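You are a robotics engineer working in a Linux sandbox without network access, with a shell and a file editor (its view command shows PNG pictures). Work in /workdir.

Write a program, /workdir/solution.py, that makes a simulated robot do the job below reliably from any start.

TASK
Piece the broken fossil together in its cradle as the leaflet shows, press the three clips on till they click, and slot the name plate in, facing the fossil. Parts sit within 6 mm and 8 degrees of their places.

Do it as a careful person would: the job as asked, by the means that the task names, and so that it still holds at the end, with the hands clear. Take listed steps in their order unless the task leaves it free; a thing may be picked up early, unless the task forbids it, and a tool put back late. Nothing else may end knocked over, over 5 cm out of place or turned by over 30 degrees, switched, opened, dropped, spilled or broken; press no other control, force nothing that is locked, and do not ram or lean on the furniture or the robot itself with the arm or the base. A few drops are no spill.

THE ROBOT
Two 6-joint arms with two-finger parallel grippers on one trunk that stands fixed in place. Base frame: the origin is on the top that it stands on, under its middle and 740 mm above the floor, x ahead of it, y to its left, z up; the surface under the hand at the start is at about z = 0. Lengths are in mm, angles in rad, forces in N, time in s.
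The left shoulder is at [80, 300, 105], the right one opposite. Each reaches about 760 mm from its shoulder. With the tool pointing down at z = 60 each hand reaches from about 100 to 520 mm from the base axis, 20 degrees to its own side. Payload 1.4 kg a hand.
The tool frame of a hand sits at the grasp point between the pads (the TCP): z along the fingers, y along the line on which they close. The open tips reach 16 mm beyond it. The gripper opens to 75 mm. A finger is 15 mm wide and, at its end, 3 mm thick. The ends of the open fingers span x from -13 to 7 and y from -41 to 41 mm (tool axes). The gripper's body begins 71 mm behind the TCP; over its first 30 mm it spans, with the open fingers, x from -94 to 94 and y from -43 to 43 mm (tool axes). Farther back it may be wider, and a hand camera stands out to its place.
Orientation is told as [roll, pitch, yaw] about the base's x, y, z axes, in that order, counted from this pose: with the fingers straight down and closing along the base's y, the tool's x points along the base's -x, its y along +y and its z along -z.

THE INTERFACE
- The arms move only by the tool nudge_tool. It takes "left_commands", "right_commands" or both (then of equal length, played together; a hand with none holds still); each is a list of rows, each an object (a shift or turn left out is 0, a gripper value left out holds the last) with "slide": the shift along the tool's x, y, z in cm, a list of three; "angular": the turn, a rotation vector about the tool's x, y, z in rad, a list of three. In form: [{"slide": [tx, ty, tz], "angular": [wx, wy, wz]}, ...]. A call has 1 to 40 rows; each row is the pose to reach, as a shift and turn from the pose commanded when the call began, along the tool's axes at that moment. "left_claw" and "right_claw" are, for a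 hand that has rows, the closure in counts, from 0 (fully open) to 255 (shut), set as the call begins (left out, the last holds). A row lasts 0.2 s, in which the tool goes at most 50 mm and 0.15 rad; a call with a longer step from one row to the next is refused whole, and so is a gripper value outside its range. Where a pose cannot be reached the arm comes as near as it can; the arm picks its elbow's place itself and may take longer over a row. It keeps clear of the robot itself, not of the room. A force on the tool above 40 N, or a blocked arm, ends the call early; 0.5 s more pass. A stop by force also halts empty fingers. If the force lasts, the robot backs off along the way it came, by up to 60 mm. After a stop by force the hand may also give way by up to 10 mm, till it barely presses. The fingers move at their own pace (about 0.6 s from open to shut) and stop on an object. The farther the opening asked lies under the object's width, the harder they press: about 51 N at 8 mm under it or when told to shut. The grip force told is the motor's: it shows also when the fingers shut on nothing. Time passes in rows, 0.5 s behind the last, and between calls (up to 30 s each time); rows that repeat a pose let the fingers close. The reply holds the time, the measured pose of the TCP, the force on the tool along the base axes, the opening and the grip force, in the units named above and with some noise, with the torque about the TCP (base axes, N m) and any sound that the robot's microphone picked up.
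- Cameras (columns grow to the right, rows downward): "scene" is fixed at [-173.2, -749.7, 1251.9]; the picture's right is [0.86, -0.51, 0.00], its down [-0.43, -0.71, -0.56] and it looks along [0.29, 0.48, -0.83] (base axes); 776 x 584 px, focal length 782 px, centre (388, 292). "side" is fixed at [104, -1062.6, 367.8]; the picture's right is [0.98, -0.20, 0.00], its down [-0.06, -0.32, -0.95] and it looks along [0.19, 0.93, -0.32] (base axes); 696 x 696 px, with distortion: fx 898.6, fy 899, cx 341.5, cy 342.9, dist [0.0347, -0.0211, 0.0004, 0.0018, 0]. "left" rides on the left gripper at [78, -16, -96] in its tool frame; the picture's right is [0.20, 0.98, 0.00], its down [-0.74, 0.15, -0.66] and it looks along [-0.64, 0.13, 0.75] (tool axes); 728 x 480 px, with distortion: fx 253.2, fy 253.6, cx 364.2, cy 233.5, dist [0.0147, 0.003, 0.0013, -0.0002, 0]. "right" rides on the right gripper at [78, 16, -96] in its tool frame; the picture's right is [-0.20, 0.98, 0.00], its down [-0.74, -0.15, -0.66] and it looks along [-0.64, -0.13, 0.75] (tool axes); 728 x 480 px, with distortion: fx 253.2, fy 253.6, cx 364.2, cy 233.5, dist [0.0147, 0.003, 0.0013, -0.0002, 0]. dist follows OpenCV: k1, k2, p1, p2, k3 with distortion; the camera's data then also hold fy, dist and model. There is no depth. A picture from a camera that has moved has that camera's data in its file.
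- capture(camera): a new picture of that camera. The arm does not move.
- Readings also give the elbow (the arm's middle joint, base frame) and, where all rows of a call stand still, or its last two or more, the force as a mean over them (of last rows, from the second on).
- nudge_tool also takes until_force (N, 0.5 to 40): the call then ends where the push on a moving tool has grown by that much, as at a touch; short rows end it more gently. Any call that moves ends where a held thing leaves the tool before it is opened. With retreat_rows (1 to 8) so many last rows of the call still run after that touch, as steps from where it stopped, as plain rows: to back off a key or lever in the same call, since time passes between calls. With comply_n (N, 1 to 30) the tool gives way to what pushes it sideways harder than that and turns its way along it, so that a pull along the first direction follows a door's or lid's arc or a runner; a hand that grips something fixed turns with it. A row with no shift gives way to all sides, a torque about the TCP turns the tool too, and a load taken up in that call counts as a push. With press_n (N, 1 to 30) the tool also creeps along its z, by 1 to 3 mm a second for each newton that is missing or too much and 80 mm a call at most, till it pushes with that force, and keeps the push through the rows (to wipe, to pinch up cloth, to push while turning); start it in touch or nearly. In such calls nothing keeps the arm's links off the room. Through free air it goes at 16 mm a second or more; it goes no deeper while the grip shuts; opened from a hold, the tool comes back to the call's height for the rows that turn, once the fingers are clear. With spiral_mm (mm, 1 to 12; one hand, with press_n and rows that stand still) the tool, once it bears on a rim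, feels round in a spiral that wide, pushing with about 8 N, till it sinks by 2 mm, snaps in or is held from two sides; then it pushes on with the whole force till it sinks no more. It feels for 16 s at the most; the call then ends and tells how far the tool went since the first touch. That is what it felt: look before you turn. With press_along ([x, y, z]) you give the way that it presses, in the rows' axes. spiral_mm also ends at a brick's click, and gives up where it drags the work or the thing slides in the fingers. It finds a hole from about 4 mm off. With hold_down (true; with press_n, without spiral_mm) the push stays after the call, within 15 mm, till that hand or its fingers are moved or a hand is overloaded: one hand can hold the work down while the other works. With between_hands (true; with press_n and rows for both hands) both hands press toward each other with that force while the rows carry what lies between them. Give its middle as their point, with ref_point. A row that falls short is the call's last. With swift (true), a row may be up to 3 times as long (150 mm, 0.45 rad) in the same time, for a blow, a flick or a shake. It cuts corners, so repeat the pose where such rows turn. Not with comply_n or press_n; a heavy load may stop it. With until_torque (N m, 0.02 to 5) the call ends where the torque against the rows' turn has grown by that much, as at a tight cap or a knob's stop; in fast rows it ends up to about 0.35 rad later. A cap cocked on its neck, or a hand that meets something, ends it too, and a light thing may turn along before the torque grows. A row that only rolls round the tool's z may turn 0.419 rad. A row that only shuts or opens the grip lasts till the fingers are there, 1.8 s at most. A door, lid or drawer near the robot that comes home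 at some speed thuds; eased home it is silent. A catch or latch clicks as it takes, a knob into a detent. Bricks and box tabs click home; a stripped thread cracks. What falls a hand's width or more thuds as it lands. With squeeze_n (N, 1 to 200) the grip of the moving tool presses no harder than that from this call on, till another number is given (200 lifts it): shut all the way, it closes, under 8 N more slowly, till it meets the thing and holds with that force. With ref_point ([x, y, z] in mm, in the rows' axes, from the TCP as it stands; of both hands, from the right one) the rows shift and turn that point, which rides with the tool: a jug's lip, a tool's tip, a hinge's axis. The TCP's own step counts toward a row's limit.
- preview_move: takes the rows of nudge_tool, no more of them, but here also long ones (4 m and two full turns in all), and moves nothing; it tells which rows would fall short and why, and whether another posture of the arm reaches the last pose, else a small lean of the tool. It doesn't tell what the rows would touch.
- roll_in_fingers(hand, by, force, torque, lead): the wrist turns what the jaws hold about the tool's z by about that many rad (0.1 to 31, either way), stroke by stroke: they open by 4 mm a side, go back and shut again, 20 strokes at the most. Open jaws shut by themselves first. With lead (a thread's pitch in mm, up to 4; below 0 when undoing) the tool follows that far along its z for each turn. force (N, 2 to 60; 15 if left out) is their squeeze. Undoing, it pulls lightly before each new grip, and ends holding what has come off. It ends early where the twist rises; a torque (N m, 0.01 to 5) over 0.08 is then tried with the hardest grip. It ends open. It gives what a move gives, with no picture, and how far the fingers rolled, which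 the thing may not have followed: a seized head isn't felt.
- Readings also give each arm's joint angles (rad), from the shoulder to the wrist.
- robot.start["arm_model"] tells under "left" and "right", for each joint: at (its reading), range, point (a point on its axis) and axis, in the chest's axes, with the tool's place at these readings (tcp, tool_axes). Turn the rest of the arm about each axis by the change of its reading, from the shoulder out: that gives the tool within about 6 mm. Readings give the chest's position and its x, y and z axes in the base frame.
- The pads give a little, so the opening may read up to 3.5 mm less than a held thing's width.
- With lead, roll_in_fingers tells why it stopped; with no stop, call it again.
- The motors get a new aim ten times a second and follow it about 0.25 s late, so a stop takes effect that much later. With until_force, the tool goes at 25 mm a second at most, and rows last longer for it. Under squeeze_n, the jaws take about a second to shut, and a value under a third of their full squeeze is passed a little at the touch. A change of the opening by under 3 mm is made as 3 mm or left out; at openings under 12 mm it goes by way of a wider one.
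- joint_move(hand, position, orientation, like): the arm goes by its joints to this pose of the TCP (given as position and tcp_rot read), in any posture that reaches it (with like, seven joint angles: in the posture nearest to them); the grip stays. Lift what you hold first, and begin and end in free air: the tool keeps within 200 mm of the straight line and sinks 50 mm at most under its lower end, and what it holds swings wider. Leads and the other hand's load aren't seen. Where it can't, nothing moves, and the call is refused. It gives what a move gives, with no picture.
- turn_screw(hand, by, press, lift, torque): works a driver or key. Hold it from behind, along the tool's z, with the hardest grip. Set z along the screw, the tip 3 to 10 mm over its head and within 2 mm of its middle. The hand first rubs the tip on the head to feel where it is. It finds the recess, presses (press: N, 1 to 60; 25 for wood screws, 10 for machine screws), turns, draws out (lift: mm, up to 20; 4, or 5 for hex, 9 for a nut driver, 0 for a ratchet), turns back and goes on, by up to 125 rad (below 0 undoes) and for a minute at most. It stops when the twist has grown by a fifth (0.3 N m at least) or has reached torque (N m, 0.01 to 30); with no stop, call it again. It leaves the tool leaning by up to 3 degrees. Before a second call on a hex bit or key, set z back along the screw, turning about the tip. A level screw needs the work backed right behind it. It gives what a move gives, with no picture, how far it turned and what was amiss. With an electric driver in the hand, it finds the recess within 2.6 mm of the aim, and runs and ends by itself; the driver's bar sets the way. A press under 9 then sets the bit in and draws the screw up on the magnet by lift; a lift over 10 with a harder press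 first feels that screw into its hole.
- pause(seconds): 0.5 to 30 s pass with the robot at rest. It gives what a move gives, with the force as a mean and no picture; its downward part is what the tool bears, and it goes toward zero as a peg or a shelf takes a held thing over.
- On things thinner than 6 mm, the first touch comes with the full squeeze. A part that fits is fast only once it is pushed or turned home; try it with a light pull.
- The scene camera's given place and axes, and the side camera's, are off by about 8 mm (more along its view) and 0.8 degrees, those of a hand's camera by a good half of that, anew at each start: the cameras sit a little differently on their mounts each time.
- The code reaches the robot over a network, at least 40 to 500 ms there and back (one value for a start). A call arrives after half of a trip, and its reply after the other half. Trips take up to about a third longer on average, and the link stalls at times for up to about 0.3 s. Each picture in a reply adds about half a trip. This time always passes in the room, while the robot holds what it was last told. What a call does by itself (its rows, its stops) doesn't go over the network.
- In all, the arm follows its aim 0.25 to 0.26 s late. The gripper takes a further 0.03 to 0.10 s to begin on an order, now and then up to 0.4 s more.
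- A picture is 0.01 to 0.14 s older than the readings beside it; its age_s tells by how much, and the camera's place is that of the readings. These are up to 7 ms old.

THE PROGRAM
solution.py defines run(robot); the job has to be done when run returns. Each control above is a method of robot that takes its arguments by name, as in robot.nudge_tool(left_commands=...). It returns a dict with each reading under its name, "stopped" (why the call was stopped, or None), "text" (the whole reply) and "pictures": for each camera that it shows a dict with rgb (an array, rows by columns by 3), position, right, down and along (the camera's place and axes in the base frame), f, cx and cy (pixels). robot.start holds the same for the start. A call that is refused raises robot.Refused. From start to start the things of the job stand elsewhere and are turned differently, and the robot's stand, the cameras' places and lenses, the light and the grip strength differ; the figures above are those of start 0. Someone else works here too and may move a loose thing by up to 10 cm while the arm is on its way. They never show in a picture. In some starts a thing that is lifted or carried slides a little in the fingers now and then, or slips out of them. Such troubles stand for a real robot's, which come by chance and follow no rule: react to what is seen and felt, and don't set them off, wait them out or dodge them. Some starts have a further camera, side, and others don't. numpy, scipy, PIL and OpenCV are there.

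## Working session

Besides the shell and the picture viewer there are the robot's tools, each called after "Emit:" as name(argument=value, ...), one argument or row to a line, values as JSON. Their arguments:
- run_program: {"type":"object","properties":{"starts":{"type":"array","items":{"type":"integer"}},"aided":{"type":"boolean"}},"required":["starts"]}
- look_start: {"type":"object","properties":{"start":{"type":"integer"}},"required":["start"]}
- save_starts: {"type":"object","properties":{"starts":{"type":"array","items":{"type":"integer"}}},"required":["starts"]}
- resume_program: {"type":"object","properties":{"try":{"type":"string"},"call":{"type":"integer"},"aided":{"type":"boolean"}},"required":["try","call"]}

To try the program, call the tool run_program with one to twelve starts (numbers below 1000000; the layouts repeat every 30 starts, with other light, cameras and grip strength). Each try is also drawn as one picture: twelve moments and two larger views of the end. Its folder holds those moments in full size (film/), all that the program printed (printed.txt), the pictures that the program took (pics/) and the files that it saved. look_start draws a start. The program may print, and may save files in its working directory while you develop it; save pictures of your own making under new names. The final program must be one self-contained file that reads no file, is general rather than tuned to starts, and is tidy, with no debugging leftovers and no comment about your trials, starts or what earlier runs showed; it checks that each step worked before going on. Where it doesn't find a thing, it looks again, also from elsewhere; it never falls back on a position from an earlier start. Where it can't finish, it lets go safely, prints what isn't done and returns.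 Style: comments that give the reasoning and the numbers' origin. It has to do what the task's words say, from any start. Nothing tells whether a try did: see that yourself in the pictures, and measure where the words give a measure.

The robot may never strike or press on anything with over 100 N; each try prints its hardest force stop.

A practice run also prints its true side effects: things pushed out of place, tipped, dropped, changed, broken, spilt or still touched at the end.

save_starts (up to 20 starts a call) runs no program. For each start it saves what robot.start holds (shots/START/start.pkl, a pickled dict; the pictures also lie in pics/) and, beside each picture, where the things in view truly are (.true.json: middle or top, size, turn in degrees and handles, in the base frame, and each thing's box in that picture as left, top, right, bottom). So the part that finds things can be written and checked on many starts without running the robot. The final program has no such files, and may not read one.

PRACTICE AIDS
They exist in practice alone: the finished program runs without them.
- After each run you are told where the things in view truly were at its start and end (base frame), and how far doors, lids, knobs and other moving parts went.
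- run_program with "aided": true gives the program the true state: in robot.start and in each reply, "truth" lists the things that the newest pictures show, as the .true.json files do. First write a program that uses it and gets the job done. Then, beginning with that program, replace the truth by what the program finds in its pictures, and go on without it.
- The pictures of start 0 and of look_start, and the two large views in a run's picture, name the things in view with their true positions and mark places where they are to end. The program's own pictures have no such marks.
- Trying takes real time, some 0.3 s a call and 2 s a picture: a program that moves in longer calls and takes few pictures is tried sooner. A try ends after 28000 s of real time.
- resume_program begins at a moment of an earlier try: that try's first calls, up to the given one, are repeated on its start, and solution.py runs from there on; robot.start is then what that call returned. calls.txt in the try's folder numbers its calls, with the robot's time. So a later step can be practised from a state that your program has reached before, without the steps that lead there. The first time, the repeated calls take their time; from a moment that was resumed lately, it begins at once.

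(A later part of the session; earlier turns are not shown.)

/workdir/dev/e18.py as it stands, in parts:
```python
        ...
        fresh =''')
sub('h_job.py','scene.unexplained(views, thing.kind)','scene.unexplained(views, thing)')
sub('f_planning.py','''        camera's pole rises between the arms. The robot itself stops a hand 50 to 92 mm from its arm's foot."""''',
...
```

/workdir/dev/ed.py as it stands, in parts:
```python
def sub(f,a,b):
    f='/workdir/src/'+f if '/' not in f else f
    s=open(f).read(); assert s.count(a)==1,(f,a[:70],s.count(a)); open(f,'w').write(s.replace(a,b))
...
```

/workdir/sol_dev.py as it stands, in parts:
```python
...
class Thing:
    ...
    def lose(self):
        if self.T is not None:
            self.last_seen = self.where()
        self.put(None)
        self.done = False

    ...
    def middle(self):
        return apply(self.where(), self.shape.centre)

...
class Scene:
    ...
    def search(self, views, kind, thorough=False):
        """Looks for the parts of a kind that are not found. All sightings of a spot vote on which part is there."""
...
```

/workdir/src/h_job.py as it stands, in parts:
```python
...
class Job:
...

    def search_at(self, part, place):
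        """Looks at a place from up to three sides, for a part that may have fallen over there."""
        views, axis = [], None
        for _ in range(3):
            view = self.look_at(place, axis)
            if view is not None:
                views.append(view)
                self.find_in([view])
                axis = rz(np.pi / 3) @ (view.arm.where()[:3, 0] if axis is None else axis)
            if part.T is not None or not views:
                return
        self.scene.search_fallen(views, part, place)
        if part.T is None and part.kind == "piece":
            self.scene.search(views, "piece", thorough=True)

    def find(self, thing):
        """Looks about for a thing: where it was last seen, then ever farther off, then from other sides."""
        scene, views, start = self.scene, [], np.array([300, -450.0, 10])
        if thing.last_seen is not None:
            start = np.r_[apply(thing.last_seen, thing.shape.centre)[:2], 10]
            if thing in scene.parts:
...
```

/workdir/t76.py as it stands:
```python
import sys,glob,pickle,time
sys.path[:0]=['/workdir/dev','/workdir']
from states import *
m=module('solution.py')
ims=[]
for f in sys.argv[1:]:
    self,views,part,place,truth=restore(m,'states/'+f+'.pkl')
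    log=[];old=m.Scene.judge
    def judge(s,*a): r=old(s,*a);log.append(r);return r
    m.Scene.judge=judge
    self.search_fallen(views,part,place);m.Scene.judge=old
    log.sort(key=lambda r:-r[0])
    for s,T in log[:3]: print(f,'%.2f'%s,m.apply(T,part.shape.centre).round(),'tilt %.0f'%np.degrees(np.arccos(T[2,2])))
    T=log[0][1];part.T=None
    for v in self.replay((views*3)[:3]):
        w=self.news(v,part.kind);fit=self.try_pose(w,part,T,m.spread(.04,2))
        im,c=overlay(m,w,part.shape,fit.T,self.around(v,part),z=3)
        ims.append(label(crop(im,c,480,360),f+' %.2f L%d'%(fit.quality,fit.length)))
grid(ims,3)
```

Emit:
run_program(
  starts=[89,66,24,48],
  aided=true,
)

```text
start 89: the program ran to its end; ended at 1003 s after 476 calls; force stops 0; side effects: none; picture: runs/023_start89/film.png
truly, at the start (base frame, mm): fossil cradle middle [338.0, -35.0, 18.0], turned -90.0 degrees; fossil piece middle [341.0, 177.0, 20.0], turned 77.0 degrees; fossil piece middle [236.0, -297.0, 20.0], turned 178.0 degrees; fossil piece middle [429.0, 311.0, 20.0], turned -55.0 degrees; fossil piece middle [265.0, 207.0, 20.0], turned -98.0 degrees; fossil piece middle [407.0, -275.0, 20.0], turned -73.0 degrees; fossil piece middle [251.0, 300.0, 20.0], turned -149.0 degrees; fossil piece middle [429.0, 209.0, 20.0], turned -84.0 degrees; fossil piece middle [307.0, -291.0, 20.0], turned -9.0 degrees; fossil piece middle [347.0, 311.0, 20.0], turned -104.0 degrees; name plate middle [418.0, -382.0, 32.0], turned -91.0 degrees; bridge clip middle [224.0, -252.0, 21.0], turned 82.0 degrees; bridge clip middle [356.0, -427.0, 21.0], turned -20.0 degrees; bridge clip middle [115.0, -461.0, 6.0], turned -92.0 degrees; shard board middle [347.0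, 260.0, 6.0], turned -90.0 degrees; clip board middle [325.0, -330.0, 9.0], turned -91.0 degrees
truly, at the end (base frame, mm): fossil cradle middle [338.0, -35.0, 18.0], turned -90.0 degrees; fossil piece middle [330.0, 85.0, 37.0], turned -90.0 degrees; fossil piece middle [330.0, 56.0, 37.0], turned -90.0 degrees; fossil piece middle [330.0, 26.0, 37.0], turned -90.0 degrees; fossil piece middle [331.0, -9.0, 37.0], turned -90.0 degrees; fossil piece middle [331.0, -35.0, 37.0], turned -90.0 degrees; fossil piece middle [331.0, -69.0, 37.0], turned -90.0 degrees; fossil piece middle [330.0, -100.0, 37.0], turned -90.0 degrees; fossil piece middle [330.0, -128.0, 37.0], turned -90.0 degrees; fossil piece middle [331.0, -159.0, 37.0], turned -90.0 degrees; name plate middle [393.0, -35.0, 49.0], turned -90.0 degrees; bridge clip middle [330.0, -35.0, 42.0], turned 90.0 degrees; bridge clip middle [330.0, 58.0, 42.0], turned -90.0 degrees; bridge clip middle [330.0, -128.0, 42.0], turned -90.0 degrees; clip board middle [325.0, -330.0, 9.0], turned -91.0 degrees; shard board middle [347.0, 260.0, 6.0], turned -90.0 degrees
75 Trying again: out of reach.
380 Trying again: out of reach.
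419 Trying again: the clip 3 slipped out.
476 The fossil is mounted.

start 66: the program ran to its end; ended at 1150 s after 525 calls; force stops 0; side effects: none; picture: runs/023_start66/film.png
truly, at the start (base frame, mm): fossil cradle middle [315.0, -97.0, 18.0], turned 177.0 degrees; fossil piece middle [221.0, 205.0, 20.0], turned -48.0 degrees; fossil piece middle [197.0, -457.0, 11.0], turned -99.0 degrees; fossil piece middle [364.0, 296.0, 20.0], turned -134.0 degrees; fossil piece middle [236.0, 265.0, 20.0], turned 8.0 degrees; fossil piece middle [433.0, -274.0, 20.0], turned -7.0 degrees; fossil piece middle [258.0, 350.0, 20.0], turned -158.0 degrees; fossil piece middle [397.0, 197.0, 21.0], turned 54.0 degrees; fossil piece middle [308.0, -286.0, 20.0], turned -145.0 degrees; fossil piece middle [307.0, 226.0, 20.0], turned -24.0 degrees; name plate middle [430.0, -376.0, 32.0], turned -89.0 degrees; bridge clip middle [341.0, -404.0, 15.0], turned -73.0 degrees; bridge clip middle [269.0, -447.0, 21.0], turned 12.0 degrees; bridge clip middle [202.0, -243.0, 21.0], turned -149.0 degrees; shard board middle [310.0, 279.0, 6.0], turned -96.0 degrees; clip board middle [334.0, -327.0, 9.0], turned -89.0 degrees
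truly, at the end (base frame, mm): fossil cradle middle [313.0, -10.0, 18.0], turned -142.0 degrees; fossil piece middle [402.0, 71.0, 37.0], turned -141.0 degrees; fossil piece middle [378.0, 51.0, 37.0], turned -141.0 degrees; fossil piece middle [354.0, 32.0, 37.0], turned -141.0 degrees; fossil piece middle [327.0, 10.0, 37.0], turned -142.0 degrees; fossil piece middle [306.0, -4.0, 37.0], turned -142.0 degrees; fossil piece middle [281.0, -26.0, 37.0], turned -142.0 degrees; fossil piece middle [256.0, -44.0, 37.0], turned -142.0 degrees; fossil piece middle [236.0, -62.0, 37.0], turned -142.0 degrees; fossil piece middle [211.0, -80.0, 37.0], turned -142.0 degrees; name plate middle [348.0, -53.0, 49.0], turned -142.0 degrees; bridge clip middle [381.0, 54.0, 42.0], turned -142.0 degrees; bridge clip middle [235.0, -61.0, 42.0], turned -142.0 degrees; bridge clip middle [308.0, -3.0, 42.0], turned 38.0 degrees; shard board middle [310.0, 279.0, 6.0], turned -96.0 degrees; clip board middle [334.0, -327.0, 9.0], turned -89.0 degrees
125 Trying again: the piece 4 from the wide end slipped out.
386 Trying again: no room for the fingers at the clip 2.
459 Trying again: out of reach.
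462 Trying again: the place for setting down is not free.
525 The fossil is mounted.

start 24: the program ran to its end; ended at 1049 s after 543 calls; force stops 0; side effects: none; picture: runs/023_start24/film.png
truly, at the start (base frame, mm): fossil cradle middle [305.0, -125.0, 18.0], turned -53.0 degrees; fossil piece middle [325.0, 109.0, 20.0], turned -9.0 degrees; fossil piece middle [482.0, -560.0, 11.0], turned 147.0 degrees; fossil piece middle [358.0, 266.0, 20.0], turned -179.0 degrees; fossil piece middle [217.0, 143.0, 20.0], turned 83.0 degrees; fossil piece middle [411.0, -378.0, 20.0], turned -72.0 degrees; fossil piece middle [401.0, 193.0, 20.0], turned 64.0 degrees; fossil piece middle [397.0, 109.0, 20.0], turned 140.0 degrees; fossil piece middle [288.0, -423.0, 20.0], turned -169.0 degrees; fossil piece middle [319.0, 168.0, 20.0], turned -75.0 degrees; name plate middle [425.0, -485.0, 32.0], turned -90.0 degrees; bridge clip middle [345.0, -587.0, 6.0], turned -68.0 degrees; bridge clip middle [228.0, -349.0, 21.0], turned 107.0 degrees; bridge clip middle [343.0, -416.0, 15.0], turned 2.0 degrees; clip board middle [330.0, -435.0, 9.0], turned -90.0 degrees; shard board middle [321.0, 177.0, 6.0], turned -85.0 degrees
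truly, at the end (base frame, mm): fossil cradle middle [305.0, -125.0, 18.0], turned -53.0 degrees; fossil piece middle [226.0, -33.0, 37.0], turned -53.0 degrees; fossil piece middle [243.0, -58.0, 37.0], turned -52.0 degrees; fossil piece middle [262.0, -82.0, 37.0], turned -52.0 degrees; fossil piece middle [283.0, -108.0, 37.0], turned -52.0 degrees; fossil piece middle [299.0, -129.0, 37.0], turned -52.0 degrees; fossil piece middle [321.0, -157.0, 37.0], turned -53.0 degrees; fossil piece middle [338.0, -183.0, 37.0], turned -53.0 degrees; fossil piece middle [356.0, -203.0, 37.0], turned -53.0 degrees; fossil piece middle [374.0, -228.0, 37.0], turned -53.0 degrees; name plate middle [349.0, -91.0, 49.0], turned -53.0 degrees; bridge clip middle [355.0, -204.0, 42.0], turned 127.0 degrees; bridge clip middle [299.0, -130.0, 42.0], turned 127.0 degrees; bridge clip middle [243.0, -56.0, 42.0], turned 127.0 degrees; clip board middle [330.0, -435.0, 9.0], turned -90.0 degrees; shard board middle [321.0, 177.0, 6.0], turned -85.0 degrees
56 Trying again: something is in the piece 1 from the wide end's way.
316 Trying again: the piece 8 from the wide end slipped out.
543 The fossil is mounted.

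start 48: the program ran to its end; ended at 1073 s after 471 calls; force stops 0; side effects: none; picture: runs/023_start48/film.png
truly, at the start (base frame, mm): fossil cradle middle [313.0, -67.0, 18.0], turned -174.0 degrees; fossil piece middle [309.0, 120.0, 20.0], turned -81.0 degrees; fossil piece middle [513.0, -558.0, 11.0], turned 23.0 degrees; fossil piece middle [395.0, 220.0, 20.0], turned -58.0 degrees; fossil piece middle [242.0, 149.0, 20.0], turned 147.0 degrees; fossil piece middle [381.0, -380.0, 20.0], turned -69.0 degrees; fossil piece middle [221.0, 213.0, 20.0], turned -36.0 degrees; fossil piece middle [390.0, 118.0, 20.0], turned -87.0 degrees; fossil piece middle [299.0, -384.0, 20.0], turned -63.0 degrees; fossil piece middle [314.0, 224.0, 20.0], turned -107.0 degrees; name plate middle [400.0, -486.0, 32.0], turned -87.0 degrees; bridge clip middle [198.0, -441.0, 15.0], turned 179.0 degrees; bridge clip middle [216.0, -385.0, 15.0], turned -7.0 degrees; bridge clip middle [339.0, -554.0, 21.0], turned -39.0 degrees; clip board middle [303.0, -441.0, 9.0], turned -87.0 degrees; shard board middle [311.0, 173.0, 6.0], turned -93.0 degrees
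truly, at the end (base frame, mm): fossil cradle middle [313.0, -67.0, 18.0], turned -174.0 degrees; fossil piece middle [430.0, -48.0, 37.0], turned -174.0 degrees; fossil piece middle [403.0, -49.0, 37.0], turned -174.0 degrees; fossil piece middle [374.0, -53.0, 37.0], turned -174.0 degrees; fossil piece middle [338.0, -57.0, 37.0], turned -174.0 degrees; fossil piece middle [313.0, -58.0, 37.0], turned -174.0 degrees; fossil piece middle [280.0, -63.0, 37.0], turned -174.0 degrees; fossil piece middle [248.0, -66.0, 37.0], turned -174.0 degrees; fossil piece middle [221.0, -68.0, 37.0], turned -174.0 degrees; fossil piece middle [189.0, -72.0, 37.0], turned -174.0 degrees; name plate middle [319.0, -121.0, 49.0], turned -174.0 degrees; bridge clip middle [312.0, -59.0, 42.0], turned -174.0 degrees; bridge clip middle [404.0, -49.0, 42.0], turned -174.0 degrees; bridge clip middle [219.0, -69.0, 42.0], turned 6.0 degrees; clip board middle [303.0, -441.0, 9.0], turned -87.0 degrees; shard board middle [311.0, 173.0, 6.0], turned -93.0 degrees
64 Trying again: the piece 2 from the wide end is not under the fingers.
67 Trying again: the piece 2 from the wide end is not where it was.
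342 Trying again: the clip 2 slipped out.
357 Trying again: the clip 2 does not show between the fingers.
359 Trying again: the clip 2 does not show between the fingers.
361 Trying again: the clip 2 does not show between the fingers.
375 Trying again: the clip 2 is not where it was.
471 The fossil is mounted.
```

```bash
cd /workdir && cat o75.txt; W=170 ./tq 023_start48 334 380 | head -70
```

```text
017_start19_226    near   61 true 0.77 off  3 tilt  90/ 90 false - cpu 16
017_start24_156    near   49 true 0.67 off 21 tilt  86/ 90 false 0.38 [349. -36.  35.] cpu 44
017_start24_166    near    8 true 0.64 off 11 tilt  94/ 90 false 0.16 [339. -34.  24.] cpu 42
017_start24_178    near    9 true 0.66 off 12 tilt  99/ 90 false 0.16 [350. -21.  11.] cpu 41
017_start24_209    near   25 true 0.78 off 14 tilt  92/ 90 false - cpu 18
018_start40_277    near   34 true 0.85 off  3 tilt  90/ 90 false - cpu 18
018_start40_304    near   14 true 0.76 off  4 tilt  83/ 90 false - cpu 36
018_start40_387    near   53 true 0.80 off  3 tilt 178/180 false - cpu 15
018_start40_406    near   61 true 0.90 off  3 tilt  90/ 90 false - cpu 15
018_start40_430    near   15 true 0.79 off  1 tilt  88/ 90 false - cpu 16
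018_start40_454    near    8 true 0.84 off  2 tilt  92/ 90 false - cpu 15
018_start40_478    near   12 true 0.81 off  3 tilt  91/ 90 false - cpu 15
018_start40_504    near    8 true 0.85 off  2 tilt  91/ 90 false - cpu 14
019_start48_153    near   60 true 0.76 off  7 tilt  94/ 90 false - cpu 15
019_start50_105    near    6 true 0.72 off  8 tilt 104/ 90 false - cpu 37
019_start50_145    near    6 true 0.74 off  7 tilt 102/ 90 false 0.54 [140.  25.  36.] cpu 41
019_start50_54     near  113 true 0.68 off 18 tilt 123/180 false 0.71 [165. -17.  30.] cpu 37
019_start50_65     near   14 true 0.86 off  5 tilt 178/180 false 0.61 [153.  -8.  33.] cpu 18
019_start50_92     near   19 true 0.78 off  7 tilt  97/ 90 false - cpu 18
019_start51_327    near  999 true   -                        false 0.16 [ 447. -190.   43.] cpu 38
019_start51_353    near  999 true   -                        false 0.22 [ 447. -206.   45.] cpu 37
019_start52_160    near   48 true 0.57 off 12 tilt  95/ 64 false 0.43 [300.  98.  49.] cpu 36
019_start52_178    near   34 true 0.76 off 22 tilt 104/ 64 false 0.35 [306.  90.  14.] cpu 15
019_start52_186    near   29 true 0.70 off 22 tilt 105/ 64 false 0.54 [294.  98.  47.] cpu 37
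019_start52_192    near   27 true 0.70 off 20 tilt 105/ 64 false 0.59 [300. 103.  53.] cpu 38
019_start55_188    near   62 true 0.75 off  9 tilt  91/ 90 false - cpu 34
020_start14_125    near   12 true 0.84 off 11 tilt  90/ 90 false - cpu 15
020_start14_393    near   15 true 0.69 off 14 tilt  39/ 37 false 0.42 [327.  13.  19.] cpu 31
020_start14_460    near   14 true 0.69 off 13 tilt  39/ 37 false 0.33 [366. -13.  10.] cpu 35
020_start14_52     near  118 true   -                        false 0.59 [ 441. -200.   35.] cpu 35
020_start14_62     near  160 true   -                        false 0.46 [ 387. -186.   52.] cpu 34
020_start14_98     near    9 true 0.79 off 14 tilt 175/180 false - cpu 16
020_start26_53     near   85 true 0.94 off  6 tilt 179/180 false 0.43 [280. 220.  26.] cpu 14
020_start26_82     near   13 true 0.84 off 12 tilt  95/ 90 false - cpu 16
020_start26_90     near    8 true 0.85 off 11 tilt  94/ 90 false - cpu 17
020_start26_98     near    5 true 0.84 off 11 tilt  94/ 90 false - cpu 15
020_start28_238    near   70 true 0.87 off  7 tilt 180/180 false 0.00 [384. 344.  19.] cpu 11
020_start28_262    near   13 true 0.74 off  9 tilt  91/ 90 false - cpu 33
020_start28_354    near  999 true   -                        false 0.27 [472.  -5.  21.] cpu 30
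020_start29_268    near   48 true 0.71 off  4 tilt 174/143 false - cpu 30
020_start29_274    near    4 true 0.72 off 11 tilt 173/143 false 0.57 [339. 139.  40.] cpu 33
020_start29_280    near    6 true 0.78 off 13 tilt 132/143 false 0.56 [341. 138.  47.] cpu 30
020_start50_125    near  134 true   -                        false 0.35 [449. -29.  13.] cpu 31
020_start50_133    near   13 true 0.81 off  6 tilt 164/150 false - cpu 13
020_start50_240    near   54 true 0.80 off 13 tilt 179/180 false 0.70 [ 381. -233.   18.] cpu 14
020_start50_265    near   19 true 0.85 off 14 tilt  99/ 90 false - cpu 14
020_start50_84     near  118 true   -                        false 0.29 [240. -23.  35.] cpu 32
020_start51_327    near   81 true 0.92 off  9 tilt 179/180 false - cpu 31
341 grasp off [0.0 -0.1 0.1][-0.6 0.9 0.1] width 9.8 of 10.4
342 PRINT the clip 2 slipped out.
342 FIND clip 2
344 FOUND [209 -444 25] up [0.01 0.00 -1.00] x [0.99 -0.12 0.01]
344 STEP (pass, right, 4.5, [0.56 0.00 0.83], [-9.0 38.0 3.2], [246 -15 125], tilt 77, d, 0)
351 grasp off [-0.2 0.1 -0.0][0.6 0.7 -0.9] width 10.0 of 10.4
353 STEP (pass, right, 2.6, [0.58 0.03 0.81], [-13.5 38.0 -10.3], [246 -15 125], tilt 76, d, 0)
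357 PRINT the clip 2 does not show between the fingers.
357 STEP (pass, right, 2.6, [0.58 0.03 0.81], [-13.5 38.0 -10.3], [246 -15 125], tilt 76, d, 0)
359 PRINT the clip 2 does not show between the fingers.
359 STEP (pass, right, 2.6, [0.58 0.03 0.81], [-13.5 38.0 -10.3], [246 -15 125], tilt 76, d, 0)
361 PRINT the clip 2 does not show between the fingers.
361 STEP (down, right, 19.5, [0.58 0.03 0.81], [-13.5 38.0 -10.3], [250 122 32], tilt 100, d, 0)
369 FIND clip 2
373 FOUND [244 117 13] up [-0.98 -0.17 0.05] x [0.14 -0.11 -0.98]
373 STEP (pass, left, 2.8, [1.00 0.00 0.00], [-12.7 -19.0 27.8], [307 14 122], tilt 65, d, 0)
375 PRINT the clip 2 is not where it was.
375 STEP (pass, left, 3.2, [1.00 0.00 0.00], [-12.7 38.0 6.0], [318 9 119], tilt 49, d, 0)
```

```bash
cd /workdir && cat tq; W=170 ./tq 023_start89 66 80 | head -24;  W=170 ./tq 023_start89 372 384 | head -24
```

```text
#!/bin/bash
# tq RUN FROM TO [extra pattern]: the main events only
awk -v a=${2:-0} -v b=${3:-99999} '$1>=a && $1<=b' runs/$1/trace.txt | grep -E "PRINT|FOUND|STEP|INSTALL|FIND|grasp${4:+|$4}" | sed -E "s/ from the wide end//; s/Trying again: //; s/'//g; s/daring/d/; s/ +/ /g" | cut -c1-${W:-120}
 67 grasp off [-0.2 -0.1 -0.1][0.6 0.4 0.1] width 44.0 of 44.4
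 69 STEP (home, right, 3.4, [0.00 -0.00 -1.00], [2.1 0.2 23.3], [323 -128 26], tilt 0, d, 0)
 75 PRINT out of reach.
 75 STEP (down, right, 3.3, [0.00 -0.00 -1.00], [2.0 0.2 23.3], [306 -330 9], tilt 0, d, 0)
374 grasp off [0.1 0.0 -0.0][0.1 0.3 0.1] width 10.2 of 10.1
376 STEP (home, right, 1.1, [0.03 0.26 -0.97], [-0.2 -4.3 41.2], [323 -35 26], tilt 0, d, 0)
380 PRINT out of reach.
380 STEP (down, right, 3.4, [0.03 0.33 -0.95], [-0.2 -4.4 43.5], [328 -286 9], tilt 0, d, 0)
```

```bash
cd /workdir && export OMP_NUM_THREADS=1 && python t76.py 020_start14_52 020_start14_62 019_start50_54; tail -n +49 o75.txt
```

```text
020_start14_52 0.59 [ 441. -200.   35.] tilt 89
020_start14_52 0.54 [ 434. -209.   19.] tilt 119
020_start14_52 0.49 [ 433. -204.   26.] tilt 105
020_start14_62 0.46 [ 387. -186.   52.] tilt 85
020_start14_62 0.42 [ 388. -187.   36.] tilt 94
020_start14_62 0.42 [ 380. -191.   57.] tilt 90
019_start50_54 0.71 [165. -17.  30.] tilt 101
019_start50_54 0.69 [160. -17.  32.] tilt 113
019_start50_54 0.68 [157. -22.  21.] tilt 123
020_start51_335    near   79 true 0.76 off 11 tilt 175/180 false 0.00 [ 349. -262.   11.] cpu 12
020_start51_344    near    5 true 0.94 off 11 tilt 170/180 false 0.46 [ 352. -269.   16.] cpu 14
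020_start51_373    near   10 true 0.84 off  9 tilt  91/ 90 false - cpu 13
```

View /workdir/v/a.png

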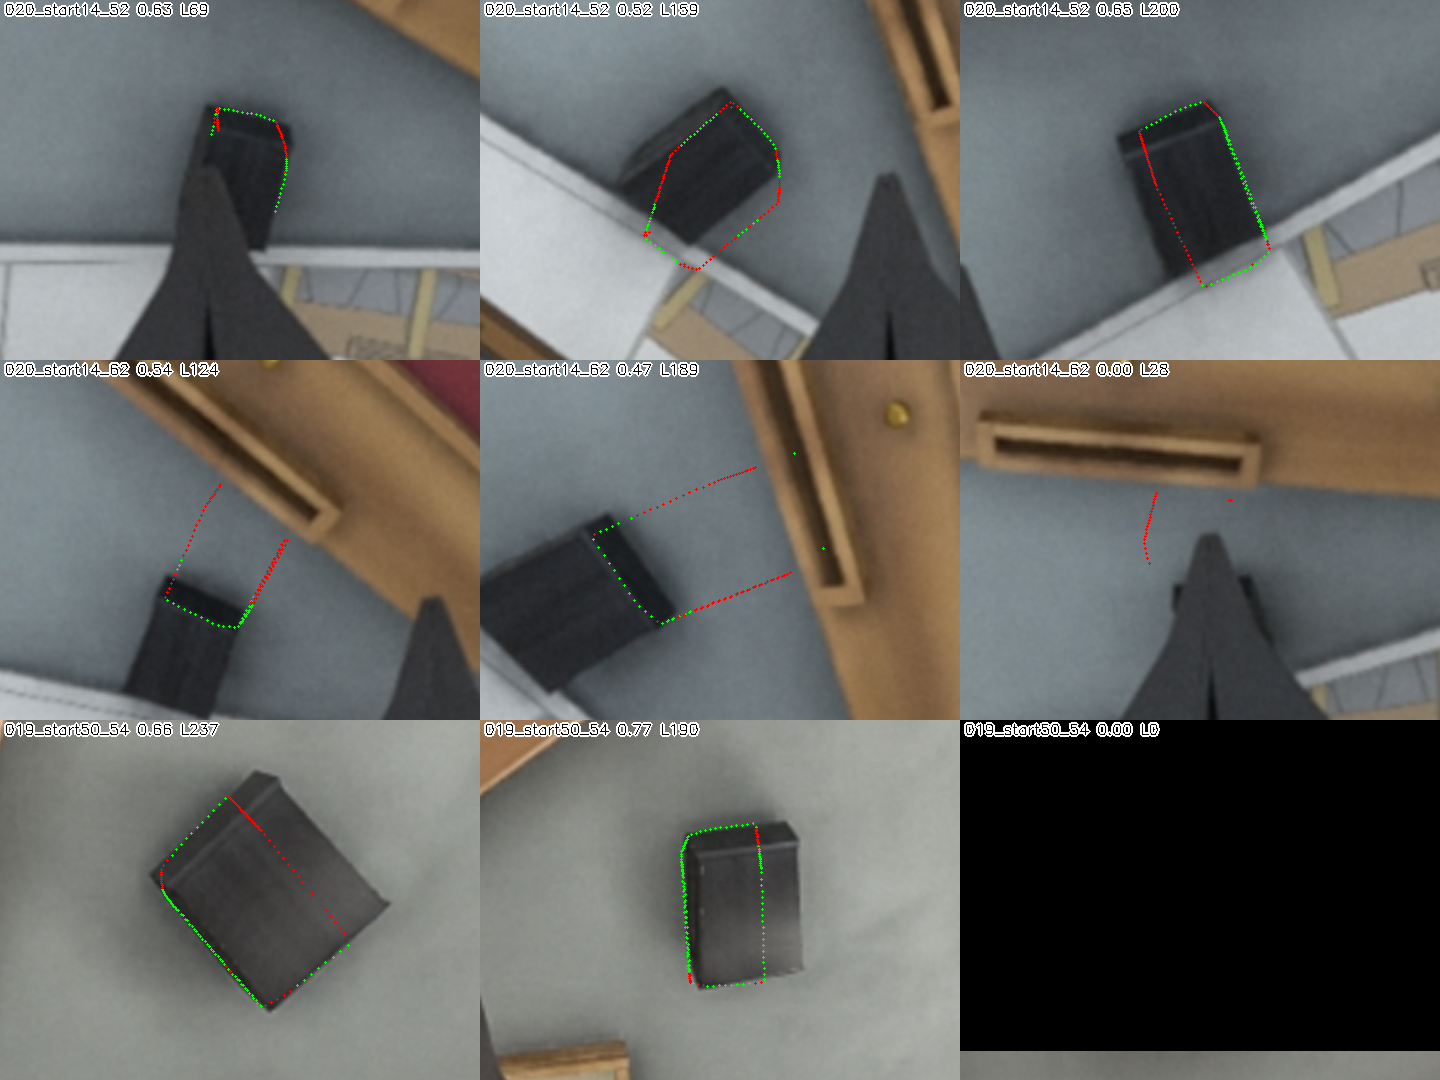

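```bash
cd /workdir/dev && cat > e19.py <<'EOF'
from ed import *
sub('h_job.py','''    def search_at(self, part, place):
''','''    def search_at(self, part, place, again=True):
''')
sub('h_job.py','''        if part.T is None and part.kind == "piece":
            self.scene.search(views, "piece", thorough=True)

    def find(''','''        if part.T is None and part.kind == "piece":
            self.scene.search(views, "piece", thorough=True)
        elif part.T is not None and again and abs(part.middle() - place)[:2].max() > 55:
            place = np.r_[part.middle()[:2], 10]  # at the edge of the search, a mere corner of it may have matched
            part.lose()
            self.search_at(part, place, False)

    def find(''')
EOF
python e19.py && cd .. && python dev/build.py dev/trace.py dev/rec.py && grep -n "search_at\|search_fallen" dev/trace.py dev/sabotage.py; cat > ok.py <<'EOF'
"""Checks the end truth of a run's tries from the last aided truth or pasted text."""
EOF
rm ok.py; ls runs/023_start24; head -c 1500 runs/023_start24/printed.txt
```

```text
2355 lines
dev/trace.py:32:    wrap(Job, 'search_at', lambda j, p, pl: say('SEARCH AT', f(pl, 0)), lambda j, c, r, p, pl: say('  FOUND', None if p.T is None else f(p.middle(), 0) + ' up ' + f(p.where()[2, :3], 2) + ' x ' + f(p.where()[:3, 0], 2)))
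dev/trace.py:33:    wrap(Scene, 'search_fallen', lambda s, *a: time.process_time(), lambda s, c, r, *a: say('  FALLEN cpu %.0f' % (time.process_time() - c)))
calls.txt
film
film.png
pics
printed.txt
rec.pkl
solution.py
trace.txt
56 Trying again: something is in the piece 1 from the wide end's way.
316 Trying again: the piece 8 from the wide end slipped out.
543 The fossil is mounted.
```

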